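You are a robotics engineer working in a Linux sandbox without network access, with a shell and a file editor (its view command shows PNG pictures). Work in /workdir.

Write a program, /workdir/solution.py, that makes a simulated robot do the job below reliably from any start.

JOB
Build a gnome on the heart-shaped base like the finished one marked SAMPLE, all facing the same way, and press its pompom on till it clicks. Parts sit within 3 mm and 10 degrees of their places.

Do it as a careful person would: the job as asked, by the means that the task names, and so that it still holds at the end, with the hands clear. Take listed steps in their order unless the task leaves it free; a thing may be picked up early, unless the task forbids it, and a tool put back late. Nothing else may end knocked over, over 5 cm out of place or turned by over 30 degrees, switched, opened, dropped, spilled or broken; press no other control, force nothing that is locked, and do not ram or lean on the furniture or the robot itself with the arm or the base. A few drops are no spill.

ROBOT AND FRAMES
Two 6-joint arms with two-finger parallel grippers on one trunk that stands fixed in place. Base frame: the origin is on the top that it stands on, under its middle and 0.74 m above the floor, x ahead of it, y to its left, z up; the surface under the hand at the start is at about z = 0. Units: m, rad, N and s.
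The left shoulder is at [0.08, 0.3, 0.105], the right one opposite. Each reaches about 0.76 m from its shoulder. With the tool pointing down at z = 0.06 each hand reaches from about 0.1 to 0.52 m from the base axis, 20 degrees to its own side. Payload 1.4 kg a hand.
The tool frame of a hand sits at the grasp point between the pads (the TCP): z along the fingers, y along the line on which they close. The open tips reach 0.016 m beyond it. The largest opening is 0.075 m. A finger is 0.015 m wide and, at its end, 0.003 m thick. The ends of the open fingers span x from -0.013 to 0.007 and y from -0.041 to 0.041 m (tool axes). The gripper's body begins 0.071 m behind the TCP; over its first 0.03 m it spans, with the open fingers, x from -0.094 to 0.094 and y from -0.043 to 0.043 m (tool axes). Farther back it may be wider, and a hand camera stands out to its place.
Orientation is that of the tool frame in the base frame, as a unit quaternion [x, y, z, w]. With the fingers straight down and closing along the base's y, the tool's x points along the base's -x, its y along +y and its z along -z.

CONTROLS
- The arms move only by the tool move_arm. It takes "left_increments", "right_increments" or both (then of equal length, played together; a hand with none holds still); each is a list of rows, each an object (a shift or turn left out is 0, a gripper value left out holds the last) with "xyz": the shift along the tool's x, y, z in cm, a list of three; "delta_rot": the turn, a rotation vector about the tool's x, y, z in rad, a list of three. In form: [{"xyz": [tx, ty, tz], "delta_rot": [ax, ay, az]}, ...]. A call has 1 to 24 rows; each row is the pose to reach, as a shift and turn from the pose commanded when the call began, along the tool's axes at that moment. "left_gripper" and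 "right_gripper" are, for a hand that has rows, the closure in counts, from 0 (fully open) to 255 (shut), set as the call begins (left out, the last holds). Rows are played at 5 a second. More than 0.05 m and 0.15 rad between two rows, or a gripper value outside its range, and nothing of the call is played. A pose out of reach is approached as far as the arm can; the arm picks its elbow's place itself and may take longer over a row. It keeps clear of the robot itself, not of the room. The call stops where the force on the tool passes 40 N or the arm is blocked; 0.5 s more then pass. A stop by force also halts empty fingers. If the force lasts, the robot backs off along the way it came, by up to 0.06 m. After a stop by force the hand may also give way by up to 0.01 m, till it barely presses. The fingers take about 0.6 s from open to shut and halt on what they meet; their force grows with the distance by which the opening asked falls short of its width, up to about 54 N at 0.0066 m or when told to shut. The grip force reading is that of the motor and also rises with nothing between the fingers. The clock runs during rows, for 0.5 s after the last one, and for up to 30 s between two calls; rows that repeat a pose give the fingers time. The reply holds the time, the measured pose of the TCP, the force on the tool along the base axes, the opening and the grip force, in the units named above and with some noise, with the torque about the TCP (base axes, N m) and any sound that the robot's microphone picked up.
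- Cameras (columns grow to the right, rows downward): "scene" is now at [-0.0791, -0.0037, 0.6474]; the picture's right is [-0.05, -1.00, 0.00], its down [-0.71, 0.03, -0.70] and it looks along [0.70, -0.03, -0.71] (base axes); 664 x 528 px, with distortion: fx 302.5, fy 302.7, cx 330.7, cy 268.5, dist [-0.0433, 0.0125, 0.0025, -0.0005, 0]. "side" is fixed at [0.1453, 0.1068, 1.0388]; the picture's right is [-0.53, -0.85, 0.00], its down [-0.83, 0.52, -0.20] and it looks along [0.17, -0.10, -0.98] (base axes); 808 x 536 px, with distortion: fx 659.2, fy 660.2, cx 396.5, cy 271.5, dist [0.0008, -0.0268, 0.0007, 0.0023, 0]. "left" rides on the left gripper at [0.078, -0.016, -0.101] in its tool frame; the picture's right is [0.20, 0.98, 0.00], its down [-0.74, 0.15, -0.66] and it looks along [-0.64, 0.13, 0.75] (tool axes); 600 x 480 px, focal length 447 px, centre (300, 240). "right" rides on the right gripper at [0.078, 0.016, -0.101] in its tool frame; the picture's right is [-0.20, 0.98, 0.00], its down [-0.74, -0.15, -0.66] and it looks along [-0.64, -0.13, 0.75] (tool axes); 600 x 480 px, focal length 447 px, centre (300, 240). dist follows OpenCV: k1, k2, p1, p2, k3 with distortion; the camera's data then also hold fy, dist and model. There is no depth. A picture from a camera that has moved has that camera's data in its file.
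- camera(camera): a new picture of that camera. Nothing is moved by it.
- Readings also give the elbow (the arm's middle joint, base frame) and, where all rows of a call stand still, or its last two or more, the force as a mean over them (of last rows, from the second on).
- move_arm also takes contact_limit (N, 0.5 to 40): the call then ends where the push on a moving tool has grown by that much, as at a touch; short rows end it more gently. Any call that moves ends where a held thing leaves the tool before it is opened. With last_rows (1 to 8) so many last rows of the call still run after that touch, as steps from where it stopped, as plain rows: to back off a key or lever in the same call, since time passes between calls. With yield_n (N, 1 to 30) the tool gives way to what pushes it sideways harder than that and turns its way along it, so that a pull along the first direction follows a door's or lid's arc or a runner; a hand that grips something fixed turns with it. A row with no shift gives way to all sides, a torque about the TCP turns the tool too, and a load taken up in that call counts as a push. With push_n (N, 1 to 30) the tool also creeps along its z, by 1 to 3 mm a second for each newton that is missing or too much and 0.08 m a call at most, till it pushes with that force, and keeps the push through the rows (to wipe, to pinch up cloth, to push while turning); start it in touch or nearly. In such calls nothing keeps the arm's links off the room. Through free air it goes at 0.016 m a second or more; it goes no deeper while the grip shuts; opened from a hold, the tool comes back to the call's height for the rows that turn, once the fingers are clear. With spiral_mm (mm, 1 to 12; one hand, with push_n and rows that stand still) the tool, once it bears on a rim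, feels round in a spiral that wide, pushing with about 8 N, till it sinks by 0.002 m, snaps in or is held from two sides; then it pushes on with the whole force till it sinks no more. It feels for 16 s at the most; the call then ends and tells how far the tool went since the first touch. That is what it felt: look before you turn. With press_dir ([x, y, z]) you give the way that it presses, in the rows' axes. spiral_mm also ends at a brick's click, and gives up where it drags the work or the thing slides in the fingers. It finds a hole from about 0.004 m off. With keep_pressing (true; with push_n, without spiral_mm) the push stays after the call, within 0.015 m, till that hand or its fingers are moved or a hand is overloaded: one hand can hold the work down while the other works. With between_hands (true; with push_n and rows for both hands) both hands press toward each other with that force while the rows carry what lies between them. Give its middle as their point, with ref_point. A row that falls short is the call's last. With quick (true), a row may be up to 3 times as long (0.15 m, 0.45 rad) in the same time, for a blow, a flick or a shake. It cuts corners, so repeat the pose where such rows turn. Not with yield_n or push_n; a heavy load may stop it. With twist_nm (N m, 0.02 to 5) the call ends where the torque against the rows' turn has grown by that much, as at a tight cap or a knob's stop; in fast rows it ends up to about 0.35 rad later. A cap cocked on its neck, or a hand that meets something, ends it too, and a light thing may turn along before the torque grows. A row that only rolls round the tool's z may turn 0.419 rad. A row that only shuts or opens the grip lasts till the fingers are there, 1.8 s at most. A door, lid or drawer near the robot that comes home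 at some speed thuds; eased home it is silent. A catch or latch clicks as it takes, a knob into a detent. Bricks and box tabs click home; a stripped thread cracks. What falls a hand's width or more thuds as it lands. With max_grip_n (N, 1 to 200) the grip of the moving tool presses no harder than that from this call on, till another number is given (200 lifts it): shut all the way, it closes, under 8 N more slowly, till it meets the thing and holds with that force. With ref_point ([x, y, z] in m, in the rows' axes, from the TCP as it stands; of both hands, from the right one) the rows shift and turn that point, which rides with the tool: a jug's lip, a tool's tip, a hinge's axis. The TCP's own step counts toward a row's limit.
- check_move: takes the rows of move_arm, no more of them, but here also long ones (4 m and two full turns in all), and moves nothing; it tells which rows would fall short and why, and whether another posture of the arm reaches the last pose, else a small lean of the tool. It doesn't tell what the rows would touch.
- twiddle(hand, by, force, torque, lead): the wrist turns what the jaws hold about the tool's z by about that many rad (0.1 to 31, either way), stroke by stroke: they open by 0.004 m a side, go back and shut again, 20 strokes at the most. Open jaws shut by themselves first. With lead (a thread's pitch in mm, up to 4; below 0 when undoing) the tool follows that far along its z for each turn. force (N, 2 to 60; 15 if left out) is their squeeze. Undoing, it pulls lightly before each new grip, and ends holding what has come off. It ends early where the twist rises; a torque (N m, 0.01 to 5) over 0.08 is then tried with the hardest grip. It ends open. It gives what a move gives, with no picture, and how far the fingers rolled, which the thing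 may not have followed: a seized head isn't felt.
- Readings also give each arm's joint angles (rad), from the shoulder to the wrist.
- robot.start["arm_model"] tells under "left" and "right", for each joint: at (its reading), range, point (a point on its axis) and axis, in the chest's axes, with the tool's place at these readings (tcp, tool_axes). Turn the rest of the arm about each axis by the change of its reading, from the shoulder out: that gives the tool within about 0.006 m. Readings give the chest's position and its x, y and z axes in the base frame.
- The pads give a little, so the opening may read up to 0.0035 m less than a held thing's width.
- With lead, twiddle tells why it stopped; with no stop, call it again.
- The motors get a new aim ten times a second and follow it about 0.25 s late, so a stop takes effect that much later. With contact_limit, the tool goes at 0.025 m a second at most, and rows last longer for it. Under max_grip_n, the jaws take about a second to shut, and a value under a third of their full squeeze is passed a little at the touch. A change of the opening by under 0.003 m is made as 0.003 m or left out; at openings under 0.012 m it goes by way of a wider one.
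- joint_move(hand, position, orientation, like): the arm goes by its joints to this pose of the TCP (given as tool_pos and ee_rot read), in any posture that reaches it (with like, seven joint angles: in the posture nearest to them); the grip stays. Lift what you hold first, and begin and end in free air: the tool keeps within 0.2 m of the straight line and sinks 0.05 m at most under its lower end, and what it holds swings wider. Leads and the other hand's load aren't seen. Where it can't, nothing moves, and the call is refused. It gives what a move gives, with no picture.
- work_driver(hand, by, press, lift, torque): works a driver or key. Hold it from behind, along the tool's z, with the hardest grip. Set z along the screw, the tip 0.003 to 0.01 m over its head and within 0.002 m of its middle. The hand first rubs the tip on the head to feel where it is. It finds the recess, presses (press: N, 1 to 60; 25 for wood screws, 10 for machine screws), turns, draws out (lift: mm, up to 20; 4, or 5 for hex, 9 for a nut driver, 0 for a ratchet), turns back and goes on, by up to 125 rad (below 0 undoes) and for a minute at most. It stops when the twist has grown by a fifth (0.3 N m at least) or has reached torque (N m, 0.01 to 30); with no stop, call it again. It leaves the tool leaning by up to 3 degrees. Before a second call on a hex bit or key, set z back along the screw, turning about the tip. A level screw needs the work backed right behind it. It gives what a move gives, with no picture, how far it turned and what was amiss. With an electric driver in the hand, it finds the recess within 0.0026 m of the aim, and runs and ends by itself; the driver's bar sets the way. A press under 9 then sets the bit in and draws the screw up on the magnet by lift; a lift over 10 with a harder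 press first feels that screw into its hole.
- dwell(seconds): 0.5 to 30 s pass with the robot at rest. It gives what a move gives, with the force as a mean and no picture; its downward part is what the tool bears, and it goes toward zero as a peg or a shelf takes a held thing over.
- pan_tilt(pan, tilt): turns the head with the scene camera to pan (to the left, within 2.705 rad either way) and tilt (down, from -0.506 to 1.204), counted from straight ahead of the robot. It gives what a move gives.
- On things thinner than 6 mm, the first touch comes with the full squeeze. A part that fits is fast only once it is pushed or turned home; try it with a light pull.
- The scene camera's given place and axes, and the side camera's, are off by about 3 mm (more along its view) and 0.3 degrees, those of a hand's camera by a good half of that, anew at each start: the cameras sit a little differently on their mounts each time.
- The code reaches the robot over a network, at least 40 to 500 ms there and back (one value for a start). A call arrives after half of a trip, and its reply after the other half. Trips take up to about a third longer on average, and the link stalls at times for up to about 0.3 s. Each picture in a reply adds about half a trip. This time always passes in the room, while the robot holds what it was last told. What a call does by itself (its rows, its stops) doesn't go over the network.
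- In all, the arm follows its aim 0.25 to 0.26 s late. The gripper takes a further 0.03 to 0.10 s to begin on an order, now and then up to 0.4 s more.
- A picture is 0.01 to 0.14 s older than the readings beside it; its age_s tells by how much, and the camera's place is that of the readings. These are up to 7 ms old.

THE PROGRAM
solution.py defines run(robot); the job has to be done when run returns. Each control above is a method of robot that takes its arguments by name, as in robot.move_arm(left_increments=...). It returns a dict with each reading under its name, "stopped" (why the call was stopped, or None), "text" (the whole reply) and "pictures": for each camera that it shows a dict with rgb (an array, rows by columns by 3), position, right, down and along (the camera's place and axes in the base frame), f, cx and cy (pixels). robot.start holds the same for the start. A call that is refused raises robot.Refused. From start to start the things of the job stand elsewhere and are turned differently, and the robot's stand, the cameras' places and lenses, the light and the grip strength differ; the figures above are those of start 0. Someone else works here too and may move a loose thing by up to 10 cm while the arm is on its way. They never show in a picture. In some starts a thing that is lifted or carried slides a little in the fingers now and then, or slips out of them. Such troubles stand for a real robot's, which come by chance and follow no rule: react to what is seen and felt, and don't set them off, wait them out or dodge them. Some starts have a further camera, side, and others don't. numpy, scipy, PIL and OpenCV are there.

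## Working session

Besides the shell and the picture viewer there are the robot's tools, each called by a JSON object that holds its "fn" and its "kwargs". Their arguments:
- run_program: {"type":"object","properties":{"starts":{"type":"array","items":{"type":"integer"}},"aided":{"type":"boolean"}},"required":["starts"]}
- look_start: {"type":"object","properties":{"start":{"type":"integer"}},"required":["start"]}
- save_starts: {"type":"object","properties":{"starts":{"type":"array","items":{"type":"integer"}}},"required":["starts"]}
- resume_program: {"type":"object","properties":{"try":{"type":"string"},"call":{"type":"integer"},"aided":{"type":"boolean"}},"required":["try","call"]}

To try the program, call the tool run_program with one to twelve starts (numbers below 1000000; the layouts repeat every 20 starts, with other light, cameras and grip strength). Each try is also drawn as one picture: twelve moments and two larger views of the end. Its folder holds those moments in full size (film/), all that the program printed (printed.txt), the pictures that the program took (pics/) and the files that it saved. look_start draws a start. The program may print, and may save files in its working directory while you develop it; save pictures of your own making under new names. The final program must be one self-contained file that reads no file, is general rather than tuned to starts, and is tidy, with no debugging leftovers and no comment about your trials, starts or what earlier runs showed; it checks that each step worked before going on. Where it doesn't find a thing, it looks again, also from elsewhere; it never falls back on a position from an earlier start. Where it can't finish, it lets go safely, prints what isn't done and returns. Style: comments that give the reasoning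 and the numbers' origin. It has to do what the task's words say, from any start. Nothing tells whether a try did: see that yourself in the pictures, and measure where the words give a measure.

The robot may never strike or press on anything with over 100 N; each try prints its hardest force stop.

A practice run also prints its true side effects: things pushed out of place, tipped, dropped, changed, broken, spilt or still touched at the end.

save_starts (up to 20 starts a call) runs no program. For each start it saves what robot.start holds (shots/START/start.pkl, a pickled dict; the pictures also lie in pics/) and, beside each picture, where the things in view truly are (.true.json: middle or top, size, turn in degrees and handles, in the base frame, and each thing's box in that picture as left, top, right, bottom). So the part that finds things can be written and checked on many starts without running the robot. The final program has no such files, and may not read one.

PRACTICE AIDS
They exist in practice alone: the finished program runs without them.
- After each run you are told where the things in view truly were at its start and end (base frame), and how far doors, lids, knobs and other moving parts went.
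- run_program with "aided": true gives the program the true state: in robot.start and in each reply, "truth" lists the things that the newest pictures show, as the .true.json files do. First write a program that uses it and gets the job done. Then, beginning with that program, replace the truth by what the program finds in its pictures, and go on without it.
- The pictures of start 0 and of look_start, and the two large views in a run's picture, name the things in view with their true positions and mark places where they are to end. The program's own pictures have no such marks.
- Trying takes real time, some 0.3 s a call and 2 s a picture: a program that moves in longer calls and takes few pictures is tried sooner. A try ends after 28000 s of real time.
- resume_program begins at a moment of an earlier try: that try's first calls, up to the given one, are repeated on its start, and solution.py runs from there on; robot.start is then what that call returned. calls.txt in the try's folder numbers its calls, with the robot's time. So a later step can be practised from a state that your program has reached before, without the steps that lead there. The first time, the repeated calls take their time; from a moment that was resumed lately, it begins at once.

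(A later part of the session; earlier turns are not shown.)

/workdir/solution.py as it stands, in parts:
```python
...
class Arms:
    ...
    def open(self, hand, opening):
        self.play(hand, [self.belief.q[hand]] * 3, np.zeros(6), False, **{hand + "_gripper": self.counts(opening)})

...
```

```bash
cd /workdir && cat src/60_search.py src/65_fallen.py src/82_regrip.py; cat dev/final.py dev/s_drop.py
```

```text
# ---------------------------------------------------------------- search
# Colours are log(red / green), log(green / blue) and log brightness, each less that of the
# grey table, which takes out the light and the camera's cast. Given are mean and deviation.

COLOURS = {"base": ((0.1, 0.225, 0.2), (0.05, 0.06, 0.28)), "board": ((0.20, 0.335, -0.1), (0.05, 0.06, 0.25)),
           "shoes": ((0.03, 0, -1.1), (0.12, 0.12, 0.35)), "body": ((0.05, -0.08, 0), (0.06, 0.04, 0.25)),
           "beard": ((0, 0, 0.33), (0.06, 0.06, 0.18)), "nose": ((0.17, 0.16, 0.19), (0.06, 0.06, 0.25)),
           "stake": ((0.54, -0.17, -0.07), (0.15, 0.08, 0.3)), "hat": ((0.75, -0.05, -0.44), (0.25, 0.12, 0.35)),
           "pompom": ((0.24, -0.12, 0.25), (0.1, 0.06, 0.3)), "plinth": ((-0.045, -0.085, -0.23), (0.04, 0.04, 0.25))}


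def heart_paint(height):
    edge = mirrored(HEART)[::2] - [0, 10]
    return [("base", 1, level(np.vstack([0.85 * edge, 0.4 * edge]) + [0, 10], height)),
            ("base", -1, level(1.2 * edge + [0, 10], height))]


def board_paint(height):
    edge = np.vstack([rectangle(190, 200), rectangle(190, 70), rectangle(70, 200)])
    return [("board", 1, level(0.87 * edge, height)), ("board", -1, level(1.2 * edge, height))]


# Points of each thing that have its colour (weight 1), and points round it that do not (-1).
PAINT = {
    "base": heart_paint(20),
    "sample": heart_paint(50) + [("hat", 1, np.array([(*POST, z) for z in (150, 165, 180, 195)])),
                                 ("plinth", 1, level(mirrored([[40, -75], [80, -75], [80, -45]]), 30))],
    "beard board": board_paint(15),
    "hat board": board_paint(28),
}
# The middle of what has a part's colour, and a radius in millimetres that has it from any side.
CORES = {name: (np.array(core) * MM, radius) for name, core, radius in (
    ("shoes", (0, -12, 8), 15), ("body", (0, 0, 26), 18), ("beard", (0, -14, 0), 14), ("nose", (0, 0, 16), 5),
    ("stake", (0, 0, 85), 13), ("hat", (0, 0, 28), 15), ("pompom", (0, 0, 11.5), 7))}
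ROUND = ("body", "nose", "hat", "pompom")
NEAREST_WALL = 0.46
TABLE_TOP = np.mgrid[0:0.68:0.004, -0.58:0.58:0.004]


def ground(belief, spots):
    """Height of what a part would lie on at each spot: the table, or the flat top of a board, plate or plinth."""
    height = np.zeros(len(spots))
    for name in set(FIXTURES) & set(belief.local):
        local = put(inv(belief.pose(name)), level(spots, 0))[:, :2]
        for piece in MODELS[name]:
            top = piece.points[:, 2].max()
            if not piece.drawn and top < 0.06:
                height = np.maximum(height, top * (piece.distance(level(local, top - MM)) < 0))
    return height


def find_wall(belief, picture):
    """The y of the wall on the left, less 5 mm. It meets the table in an edge along x, beyond the board."""
    corners = put(belief.pose("beard board"), MODELS["beard board"][0].points)
    nearest = max(NEAREST_WALL, corners[:, 1].max() + 0.04)
    x, y = np.mgrid[0.2:0.67:0.005, nearest - 0.01:0.72:0.002]
    pixels = picture.project(belief.pose("scene camera"), np.dstack([x, y, 0 * x]))
    colours = cv2.remap(np.log(np.float32(picture.rgb) + 4), np.float32(pixels), None, cv2.INTER_LINEAR)
    steps = (colours[:, 3:] - colours[:, :-3]) * picture.inside(pixels[:, 3:], 12)[..., None]
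    # Shadows are soft, so only a step that its neighbours lack counts. An arm's outline crosses just here and there.
    sharp = steps[:, 6:-6] - (steps[:, 12:] + steps[:, :-12]) / 2
    strength = norm(sharp.clip(-0.06, 0.06).mean(0), 1)
    return y[0, strength.argmax()] + 0.005 if strength.max() > 0.015 else nearest


class Search:
    """Looks for one thing by its colours, in those parts of a picture that no other thing explains."""

    def __init__(self, belief, picture, camera, name, tolerance=1.0, before=None):
        """`before` are the colours of an earlier picture from the same place: what is unchanged counts less."""
        self.belief, self.picture, self.camera, self.name = belief, picture, camera, name
        self.eye = belief.pose(camera)
        # A board is nearly square: the parts on it tell its front.
        self.paint = PAINT.get(name, []) + [
            (part, 0.3, CORES[part][0] / MM + level(circle(0.7 * CORES[part][1], corners=6), 0) + spot)
            for part, (board, spot) in STOCK.items() if board == name and belief.parent.get(part, name) == name]
        rgb = cv2.GaussianBlur(picture.rgb.astype(np.float32), (0, 0), 1)
        logs = np.log(rgb + 4)
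        colours = np.dstack([logs[..., 0] - logs[..., 1], logs[..., 1] - logs[..., 2], logs.mean(2)])
        # Most of the table is bare, so the median is its own colour.
        spots, free = TABLE_TOP[:, 25::5, 30:-30:5].reshape(2, -1).T, self.unexplained()
        pixels = picture.project(self.eye, level(spots[ground(belief, spots) == 0], 0))
        u, v = pixels[picture.inside(pixels)].astype(int).T
        self.colours = colours = colours - np.median(colours[v, u] if len(u) else colours[0], 0)
        if before is not None:
            free *= (norm((colours - before) / (0.06, 0.06, 0.2), 2) ** 2).clip(0.3, 1)
        # In bright light red and then green run into their limit of 255. A ratio that is too low then tells nothing.
        floor = np.where((rgb > 247) & (rgb[..., 2:] <= 247), 0, -np.inf)
        self.likeness = {key: free * np.exp(-0.5 * norm((colours - mean).clip(floor) / deviation / tolerance, 2) ** 2)
                         for key, (mean, deviation) in COLOURS.items()}

    def unexplained(self):
        belief, (free, trust) = self.belief, np.ones((2, *self.picture.rgb.shape[:2]), np.float32)
        for other in set(belief.things() + ["left fingers", "right fingers"]) - set(belief.family(self.name)):
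            for piece in belief.model(other):
                points = put(belief.pose(other), piece.points)
                if ((points - self.eye[:3, 3]) @ self.eye[:3, 2]).min() > 0.01:
                    hull = cv2.convexHull(np.int32(self.picture.project(self.eye, points)))
                    # A part may lie on a board, plate or plinth; but their blurred edges can also pass for one.
                    if self.name in SEAT and other in FIXTURES and piece.points[:, 2].max() < 0.06:
                        cv2.polylines(trust, [hull], True, 0.6, 5)
                        cv2.fillConvexPoly(trust, hull, 0.6)
                    else:
                        cv2.fillConvexPoly(free, hull, 0)
        for x, y, z, radius in np.vstack([link_spheres(hand, belief.q[hand]) for hand in SIDE]):
            depth = ([x, y, z] - self.eye[:3, 3]) @ self.eye[:3, 2]
            if depth > 0.1:
                u, v = self.picture.project(self.eye, np.array([x, y, z]))
                cv2.circle(free, (int(u), int(v)), int(radius * self.picture.f / depth), 0, -1)
        return free * trust

    def share(self, paint, spots, R):
        """How much of the paint is seen if the thing stands at each of the spots, turned by R."""
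        total = 0
        for colour, weight, points in paint:
            pixels = self.picture.project(self.eye, spots[:, None] + points @ R.T * MM)
            u, v = np.round(pixels).astype(int).clip(0, self.picture.size - 1).T
            total = total + weight * (self.likeness[colour][v, u].T * self.picture.inside(pixels, 0)).mean(1)
        return total / sum(weight for _, weight, _ in paint if weight > 0)

    def blobs(self, poses):
        """The few likeliest places of a part's core, however it lies: anywhere low, or as in one of the poses."""
        core, radius = CORES[self.name]
        spots = TABLE_TOP.reshape(2, -1).T
        spots = np.vstack([level(spots, 0) + np.outer(ground(self.belief, spots) + 0.012, UP),
                           *(put(T, [core]) for T in poses)])
        disc = level(circle(radius, corners=8), 0)
        paint = [(self.name, 1, np.vstack([disc, 0.4 * disc])), (self.name, -0.7, 3.5 * disc)]
        scores = self.share(paint, spots, self.eye[:3, :3])
        pixels, found = self.picture.project(self.eye, spots), []
        while len(found) < 3 and scores.max() > 0.06:
            found.append(spots[scores.argmax()])
            scores[norm(pixels - pixels[scores.argmax()], 1) < (0.03 + 4 * radius * MM) * self.picture.f] = 0
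        return found

    def places(self):
        """The few poses on the table in which a board, the base or the sample has its colours best."""
        spots, yaws = level(TABLE_TOP[:, ::2, ::2].reshape(2, -1).T, 0), np.arange(36) * 10 * DEG
        rough = np.max([self.share(self.paint, spots, rot_z(yaw)) for yaw in yaws[::6]], 0)
        spots = spots[np.argsort(-rough)[:800]]
        scores = np.array([self.share(self.paint, spots, rot_z(yaw)) for yaw in yaws])
        found = []
        while len(found) < 5 and scores.max() > 0.2:
            k, i = np.unravel_index(scores.argmax(), scores.shape)
            found.append((scores[k, i], standing(*spots[i], yaws[k])))
            scores[np.ix_(abs(wrap(yaws - yaws[k])) < 25 * DEG, norm(spots - spots[i], 1) < 0.02)] = 0
        return found

    def best(self):
        """The likeliest of those poses, as the edges decide, or None."""
        doubt, screens, rated = np.diag(sigmas((5, 5, 0.5), (0.2, 0.2, 7)) ** 2), self.belief.screens(self.name), []
        for share, T in self.places():
            match = Match(self.picture, self.eye, MODELS[self.name], T, doubt, screens)
            if match.quality > 0.45:
                rated.append((share + match.quality, nudged(T, match.twist)))
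        return max(rated, key=lambda entry: entry[0])[1] if rated else None


# ---------------------------------------------------------------- fallen parts

View = namedtuple("View", "picture eye screens")
# By so much a spin must lead. A hole or peg that shows gives 10 or more, the shading of a ball up to 2.5.
SURE = 6


def ways_to_lie(name):
    """Turns of a part to try: on each of its hull's larger faces, and leaning any way."""
    if name in ROUND:
        return [pointing(z) for z in ([UP] if name in BALL_HEIGHT else [UP, -UP, *directions(400)])]
    hull = ConvexHull(surface(name)[:, :3])
    ups = -hull.equations[:, :3]
    a, b, c = hull.points[hull.simplices].transpose(1, 0, 2)
    areas, faces = (ups @ ups.T > np.cos(4 * DEG)) @ norm(np.cross(b - a, c - a), 1), []
    for up in ups[np.argsort(-areas)]:
        if len(faces) < 10 and all(up @ other < np.cos(12 * DEG) for other in faces):
            faces.append(up)
    return [rot_z(yaw * DEG) @ pointing(up).T
            for ups, step in ((faces, 8), (directions(100), 18)) for up in ups for yaw in range(0, 360, step)]


def rough_fit(model, T, views):
    """The best score of a model's outline in all views at once, within 40 mm on the level, and the pose for it."""
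    shifts = level(np.mgrid[-40:41, -40:41].reshape(2, -1).T * MM, 0)
    total, count = np.zeros(len(shifts)), 10
    for picture, eye, screens in views:
        points, pixels, normals, _ = outline(picture.halved, eye, model, T)
        if len(points):
            moved = picture.halved.project(eye, points.mean(0) + shifts)
            u, v = np.round(moved - moved[len(shifts) // 2]).astype(int).clip(-50, 50).T + 50
            total, count = total + picture.halved.slide(pixels, normals, 50)[v, u] * len(points), count + len(points)
    return total.max() / count, shifted(T, shifts[total.argmax()])


def fine_fit(model, T, views):
    """Fit a model to one view after another, twice over. Gives the quality and the pose as each view has it."""
    for sigma in (sigmas(2.5, 7), sigmas(1.2, 3)):
        doubt, fits = np.diag(sigma ** 2), []
        for picture, eye, screens in views:
            # Each view is placed only as well as its arm is known.
            doubt = doubt + np.diag(sigmas(0.8, 0.3) ** 2)
            match = Match(picture, eye, model, T, doubt, screens)
            if match.count >= 12:
                T, doubt = nudged(T, match.twist), doubt @ np.linalg.inv(np.eye(6) + 0.1 * match.information @ doubt)
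            fits.append((match.quality - 0.003 * match.surprise, match.count, T))
    return sum(quality * count for quality, count, _ in fits) / (10 + sum(fit[1] for fit in fits)), [T for *_, T in fits]


def is_possible(belief, name, T, poses):
    """Whether a pose keeps a part out of the things that stand fast. At or over one of `poses` it is threaded on."""
    spheres = spheres_at(T, surface(name))
    return (any(norm((T - U)[:2, 3]) < 0.008 and T[2, 3] > U[2, 3] - 0.008 and T[2, 2] > 0.8 for U in poses)
            or all(solids_gap(MODELS[other], spheres_at(inv(belief.pose(other)), spheres)) > -0.008
                   for other in {*FIXTURES, *belief.family("base")}))


def how_it_lies(belief, name, origin, spot, views, poses):
    """The best fine fit of a part whose core is on the line of sight from `origin` through `spot`.

    It may be in one of the given poses, or lie any way with its lowest point on something flat.
    """
    model, points, ray = PLAIN.get(name, MODELS[name]), surface(name)[:, :3], (spot - origin) / (spot - origin)[2]
    # The model's origin goes to its core, so that a turn in the fits doesn't shift it.
    core = pose(p=CORES[name][0])
    model, points = [piece.moved(inv(core)) for piece in model], points - core[:3, 3]
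    if name in BALL_HEIGHT:
        points = model[0].points
    rough = []
    for height in np.unique(ground(belief, spot[:2] + np.vstack([circle(r, corners=12) for r in (0.015, 0.04)]))):
        for R in ways_to_lie(name):
            rough.append(rough_fit(model, pose(R, spot + ray * (height - (points @ R[2]).min() - spot[2])), views))
    starts = []
    for _, T in sorted(rough, key=lambda fit: -fit[0]):
        axes = [2] if name in ROUND else [0, 2]
        if len(starts) < 14 and all(abs(T - U)[:3, axes].max() > 0.25 or norm((T - U)[:3, 3]) > 0.012 for U in starts):
            starts.append(T)
    starts += [T @ core for T in poses if norm((T @ core)[:2, 3] - spot[:2]) < 0.1]
    fine = [(quality, [T @ inv(core) for T in fits]) for quality, fits in (fine_fit(model, T, views) for T in starts)]
    return max(((quality * is_possible(belief, name, fits[-1], poses), fits) for quality, fits in fine),
               key=lambda fit: fit[0])


def tell_points(name, T, view):
    """Pixels and normals of what a view would show of a part's hole, peg or lettering."""
    screens = [*view.screens, (PLAIN[name], T, -0.3 * MM)]
    return outline(view.picture, view.eye, TELLS[name], T, screens, 1.5)[1:3]


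def spin_evidence(name, T, view):
    """For each spin of a part, the edges found where they should then be, less those missed."""
    evidence = []
    for spin in SPINS[name]:
        pixels, normals = tell_points(name, T @ spin, view)
        evidence.append((view.picture.probe(pixels, normals, 1.2)[1] - 0.3).sum() if len(pixels) else 0)
    return np.array(evidence)


def likeliest_spin(name, evidence):
    """The best spin, and by how much it beats all that are unlike it."""
    spins = np.array(SPINS[name])
    best = spins[evidence.argmax()]
    if name in BALL_HEIGHT:
        unlike = spins[:, :3, 2] @ best[:3, 2] < np.cos(25 * DEG)
    else:
        period = 2 * np.pi if name == "stake" else np.pi / 2
        unlike = np.array([abs(wrap(yaw_of(spin) - yaw_of(best), period)) > 14 * DEG for spin in spins])
    return best, evidence.max() - evidence[unlike].max()


# ---------------------------------------------------------------- from hand to hand
# A part that has fallen over, or lies awkwardly, is picked up by any pinch that reaches it.
# It is then passed between the hands until one has it by a grip to set it with.

# The jaws open this much wider than the part, and a hand comes in along its fingers from this far.
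SNUG = 0.016
RUN_IN = 0.07


def diameters(width, height):
    return [(width, (0, 0, height), (x, y, 0)) for x, y in circle(1, corners=12)[:6]]


# Lines between two opposite faces of each part: width, middle and direction.
PINCH_LINES = {
    "shoes": [(42, (0, 0, 8), (1, 0, 0)), (56.4, (0, -28, 6), (1, 0, 0))]
    + [(16, (x, y, 8), UP) for x, y in ((0, 13), (12, 6), (-12, 6))],
    "body": diameters(55, 16) + diameters(49, 40) + [(55, (x, y, 27.5), UP) for x, y in circle(13, corners=4)],
    "beard": [(45.1, (0, 0, 6), (1, 0, 0)), (39.2, (0, -20, 4.4), (1, 0, 0))]
    + [(12, (x, y, 6), UP) for x, y in ((0, 14), (13, 5), (-13, 5))],
    "nose": [(19, (0, 0, 16), across) for across in directions(36)[:18]] + diameters(4.9, 3),
    "stake": [(12.1, (0, 0, 45), (1, 0, 0)), (54.2, (0, 0, 89), (1, 0, 0)), (4, (0, 0, 40), (0, 1, 0)),
              (4.2, (0, 0, 76), (0, 1, 0))],
    "hat": diameters(44.5, 11) + diameters(35, 34),
    "pompom": [(24.9, (0, 0, 11.5), across) for across in directions(36)[:18]],
}
# Where such a line meets the pads, with a cost: flat parts and the nose's peg may get only a corner of the tips.
PINCH_PADS = [(0, (0.3, 0, 12)), (0.2, (0.3, 0, 13.5)), (0.4, (3.5, 0, 13.5)), (0.4, (-3.5, 0, 13.5))]


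def backed(T, distance):
    """A tool's pose drawn back along its fingers."""
    return shifted(T, -distance * T[:3, 2])


def solids_gap(model, spheres):
    return min((piece.distance(spheres[:, :3]) - spheres[:, 3]).min() for piece in model if isinstance(piece, Solid))


@lru_cache(None)
def pinches(name):
    """Grips on each of those lines, from all round, by which a hand meets no other bit of the part."""
    found = []
    for (width, middle, across), side, angle in product(PINCH_LINES[name], (1, -1), range(0, 360, 18)):
        R = pointing(side * np.array(across), angle * DEG)[:, [1, 2, 0]]
        for cost, pad in PINCH_PADS[:1 if name in ROUND and width > 6 else None]:
            grip = Grip(cost, pose(R, (middle - R @ pad) * MM), width * MM)
            stages = product(SIDE, ((0, grip.width + 0.003), (0.015, opening_for(grip.width, SNUG))))
            if all(solids_gap(MODELS[name], spheres_at(backed(grip.pose, back), hand_spheres(hand, opening))) > 0
                   for hand, (back, opening) in stages):
                found.append(grip)
    return found


def hands_gap(giver, one, other):
    """The least room between the hands while the taker comes in and shuts and the giver opens and leaves."""
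    least = np.inf
    for backs in ((None, None), (None, 0), (0, None), (None, 0.012), (0.012, None), (None, 0.03), (0.03, None)):
        hands = [(hand, grip.pose, grip.width) if back is None else (hand, backed(grip.pose, back), opening_for(grip.width, SNUG))
                 for hand, grip, back in zip((giver, OTHER[giver]), (one, other), backs)]
        for (_, T, opening), (hand, U, width) in (hands, hands[::-1]):
            least = min(least, solids_gap(hand_model(opening), spheres_at(inv(T) @ U, hand_spheres(hand, width))))
        least = min(least, gap(*(spheres_at(T, hand_spheres(hand, width)) for hand, T, width in hands)).min())
        if least < MM:
            break
    return least


@lru_cache(None)
def offerings(hand):
    """Postures that hold a hand out over the middle of the table, turned every way that it can draw back from."""
    spots = np.random.default_rng(0).uniform((0.2, -0.12, 0.14), (0.42, 0.12, 0.3), (300, 16, 3))
    poses = [pose(pointing(z, roll * np.pi / 8), spot)
             for z, row in zip(directions(300), spots) for roll, spot in enumerate(row)]
    found = [(inverse(hand, T, 0.2), inverse(hand, backed(T, RUN_IN), 0.1), T) for T in poses]
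    return [(q, back, T) for q, back, T in found if q is not None and back is not None]


def meeting(belief, giver, far, near=None):
    """(cost, the giver's posture) from which the other hand can come to the pose `far`, clear
    of everything, and on to the pose `near`. Both poses are in the frame of the giver's tool."""
    taker, options = OTHER[giver], []
    for q, back, T in offerings(giver):
        postures = [inverse(taker, T @ far, 0.15)]
        if postures[0] is not None and near is not None:
            postures.append(inverse(taker, T @ near, 0.15))
        if postures[-1] is not None:
            options.append((strain([q, *postures], 1) + 3 * T[2, 3], q, back))
    for cost, q, back in sorted(options, key=lambda option: option[0])[:12]:
        met = belief.supposing(postures={giver: q, taker: parked(taker)})
        postures = [met.joints_for(taker, met.pose(giver) @ T, 0.05) for T in (far, far if near is None else near)]
        if (all(p is not None for p in postures) and Room(met, giver).clearance([q, back]).min() > 0.02
                and Room(met, taker).clearance(postures[:1])[0] > 0.006
                and Room(met, taker, other_q=parked(giver)).clearance(postures).min() > 0.015):
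            return cost, q
    return np.inf, None


def showing(belief, lens, name):
    """The holder's posture, and the other tool's pose in its tool frame, that best test a part's likelier spins."""
    holder, T, odds = belief.root(name), belief.pose(name), np.exp(belief.spins[name] - belief.spins[name].max())
    focus, back, mount = put(T, CORES[name][0]), inv(belief.pose(holder)), belief.local[OTHER[holder] + " camera"]
    spins = [T @ SPINS[name][k] for k in np.random.default_rng(0).choice(len(odds), 16, p=odds / odds.sum())]
    screens = [(belief.model(holder + " fingers"), belief.pose(holder), 1.2 * MM)]

    def shown(way):
        view = View(lens, aiming(pointing(way), focus, 0.2, 0), screens)
        return sum(len(tell_points(name, spin, view)[0]) for spin in spins)

    for way in sorted(directions(80), key=lambda way: -shown(way))[:20]:
        tools = [back @ aiming(pointing(way, roll * np.pi / 3), focus, 0.22, 0.15) @ inv(mount) for roll in range(6)]
        (cost, posture), tool = min(((meeting(belief, holder, tool), tool) for tool in tools), key=lambda met: met[0][0])
        if cost < np.inf:
            return posture, tool
    return None, None


def ways_to_begin(belief, name):
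    """A plan for each hand and pinch that can pick a part up as it lies."""
    plans = []
    for hand in SIDE:
        alone = belief.supposing(postures={OTHER[hand]: parked(OTHER[hand])})
        for grip in pinches(name) + HANDLING[name].grips:
            R, opening, away = belief.pose(name)[:3, :3] @ grip.pose[:3, :3], opening_for(grip.width, SNUG), -grip.pose[:3, 2]
            if R[2, 2] < -0.4:
                # The tips may graze what the part lies on. Jaws that close aslant would tip it.
                cost = taking_cost(Room(alone, hand, opening), name, grip, away, 0.0025 if name in ("nose", "stake") else 0)
                plans.append(Plan(cost + grip.cost / 2 + abs(R[2, 1]), hand, grip, opening, away))
    return ranked(plans)


def thinned(items, count):
    return [items[k] for k in np.random.default_rng(0).permutation(len(items))[:count]]


def plan_regrip(belief, name):
    """The next step on the cheapest way from hand to hand: picking the part up, or taking it over. Or None."""
    holder = belief.root(name)
    if holder:
        begins = [Plan(0, holder, grip_held(belief, name), 0)]
    else:
        begins = ways_to_begin(belief, name)[:50]
    between = [Plan(0, hand, grip, opening_for(grip.width, SNUG), -grip.pose[:3, 2])
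               for hand in SIDE for grip in thinned(pinches(name), 70)]
    ends = ways_to_end(belief, name)[:60]
    nodes, meetings = [None, *begins, *between, *ends], {}
    # A handover costs 3, and more the less the hands come from opposite sides.
    aways, hands = np.array([-plan.grip.pose[:3, 2] for plan in nodes[1:]]), np.array([plan.hand for plan in nodes[1:]])
    lengths = np.full((len(nodes) + 1,) * 2, np.inf)
    lengths[1:-1, 1:-1] = np.where((aways @ aways.T < 0) & (hands[:, None] != hands), 4 + aways @ aways.T, np.inf)
    lengths[0, 1:1 + len(begins)] = [1 + plan.cost for plan in begins]
    lengths[len(nodes) - len(ends):-1, -1] = [1 + plan.cost for plan in ends]

    def true_length(i, j):
        if i == 0 or j == len(nodes):
            return lengths[i, j]
        giver, one, other = nodes[i].hand, nodes[i].grip, nodes[j].grip
        room = hands_gap(giver, one, other)
        if room < MM:
            return np.inf
        near, holding = inv(one.pose) @ other.pose, belief.supposing({name: inv(one.pose)}, parent=giver)
        cost, meetings[i, j] = meeting(holding, giver, backed(near, RUN_IN), near)
        return lengths[i, j] + max(0, 3 - room / MM) if cost < np.inf else np.inf

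    found = shortest_path(lengths, true_length)
    if found is None:
        return None if holder else cheapest(begins)
    first, second = found[1][1:3]
    return nodes[second]._replace(meeting=meetings[first, second]) if holder else nodes[first]


import glob
s=''.join(open(f).read() for f in sorted(glob.glob('src/*.py'))); compile(s,'s','exec'); open('solution.py','w').write(s)
# drops each named part once, somewhere on its way to the base
DROPS=globals().get('DROPS',list(SEAT)); _insert=Builder.insert
def insert(b,name,plan):
    if name not in DROPS: return _insert(b,name,plan)
    DROPS.remove(name); B,A_,hand=b.belief,b.arms,plan.hand; rng=np.random.default_rng(int(abs(B.q[hand][0]*1e6)))
    goal=B.joints_for(hand,shifted(seat_of(B,name,plan.turn),(HANDLING[name].entry+HEADROOM)*UP)@inv(B.local[name])); A_.park(OTHER[hand]); rows=[]
    for q in Room(B,hand).route(goal,.008) or []: rows+=A_.eased(hand,rows[-1] if rows else B.q[hand],q)
    k=int(rng.uniform(.1,.75)*len(rows))
    if k: A_.play(hand,rows[:k])
    say('== DROP',name,np.round(B.pose(name)[:3,3]*1000)); A_.play(hand,rows[k:k+3] or [B.q[hand]],**{hand+'_gripper':0})
    raise Trouble('test drop')
Builder.insert=insert
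```

```bash
cd /workdir && python3 dev/final.py && awk 'length>120{print FILENAME": "FNR": "length": "$0}' src/*.py; python3 -m pyflakes solution.py 2>&1 | head; python3 - <<'EOF'
import ast,re,collections
s=open('/workdir/solution.py').read(); t=ast.parse(s)
names=[n.name for n in ast.walk(t) if isinstance(n,(ast.FunctionDef,ast.ClassDef))]
for n in t.body:
    if isinstance(n,ast.Assign):
        for x in ast.walk(n.targets[0]):
            if isinstance(x,ast.Name): names.append(x.id)
    if isinstance(n,(ast.Import,ast.ImportFrom)): names+=[a.asname or a.name for a in n.names]
use=collections.Counter([n.id for n in ast.walk(t) if isinstance(n,ast.Name) and isinstance(n.ctx,ast.Load)]+[n.attr for n in ast.walk(t) if isinstance(n,ast.Attribute) and isinstance(n.ctx,ast.Load)])
print([n for n in names if not use[n]])
print({n.attr for n in ast.walk(t) if isinstance(n,ast.Attribute) and isinstance(n.ctx,ast.Store) and not use[n.attr]})
for f in ast.walk(t):
    if isinstance(f,ast.FunctionDef):
        L={n.id for n in ast.walk(f) if isinstance(n,ast.Name) and isinstance(n.ctx,ast.Load)}
        S={n.id for n in ast.walk(f) if isinstance(n,ast.Name) and isinstance(n.ctx,ast.Store)}|{a.arg for a in f.args.args}
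        if S-L-{'_','self'}: print(f.name,S-L-{'_','self'})
EOF
```

```text
src/50_edges.py: 53: 122:             ridge &= strength >= cv2.remap(strength, x + sign * np.cos(angle), y + sign * np.sin(angle), cv2.INTER_LINEAR)
src/55_belief.py: 280: 121:             if wider.quality > max(0.5, match.quality + (0.1 if match.surprise < 14 else -0.02)) and wider.surprise < 20:
src/55_belief.py: 282: 123:                 share = next((s for s in (0, 0.04, 0.08, 0.16, 0.3, 0.6) if wider.solve(doubt + s ** 2 * extra)[1] < 8), 1)
src/65_fallen.py: 47: 121:     return sum(quality * count for quality, count, _ in fits) / (10 + sum(fit[1] for fit in fits)), [T for *_, T in fits]
src/70_room.py: 51: 125: MAST = np.array([[0, 0, 20, 70], [-15, 0, 80, 58]] + [[max(-70, 20 - 0.27 * z), 0, z, 48] for z in range(130, 700, 50)]) * MM
src/75_arms.py: 94: 124:                 self.belief.barred.append((OTHER[hand], self.belief.q[OTHER[hand]]) if in_the_way else (hand, postures[-1]))
src/75_arms.py: 138: 121:         crowded = any(Room(belief, other, other_q=later).clearance([belief.q[other]])[0] < 0.015 for later in (q, *then))
src/80_plans.py: 237: 121:             if plan and cost + plan.cost < best[0] and (yaw == yaw_of(T) or plan_base(belief, wrap(yaw - yaw_of(T)))[0]):
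src/82_regrip.py: 59: 130:         hands = [(hand, grip.pose, grip.width) if back is None else (hand, backed(grip.pose, back), opening_for(grip.width, SNUG))
src/82_regrip.py: 112: 121:         (cost, posture), tool = min(((meeting(belief, holder, tool), tool) for tool in tools), key=lambda met: met[0][0])
src/82_regrip.py: 124: 126:             R, opening, away = belief.pose(name)[:3, :3] @ grip.pose[:3, :3], opening_for(grip.width, SNUG), -grip.pose[:3, 2]
src/82_regrip.py: 127: 124:                 cost = taking_cost(Room(alone, hand, opening), name, grip, away, 0.0025 if name in ("nose", "stake") else 0)
src/85_builder.py: 22: 122:         target, gauge = tool_for(belief, name, plan), np.diag(1 / sigmas(np.clip(plan.grip.width / 0.035, 0.6, 1.2), 1.5))
python3.13: No module named pyflakes
['run']
set()
rough_fit {'screens'}
hides {'grow', 'eye'}
```

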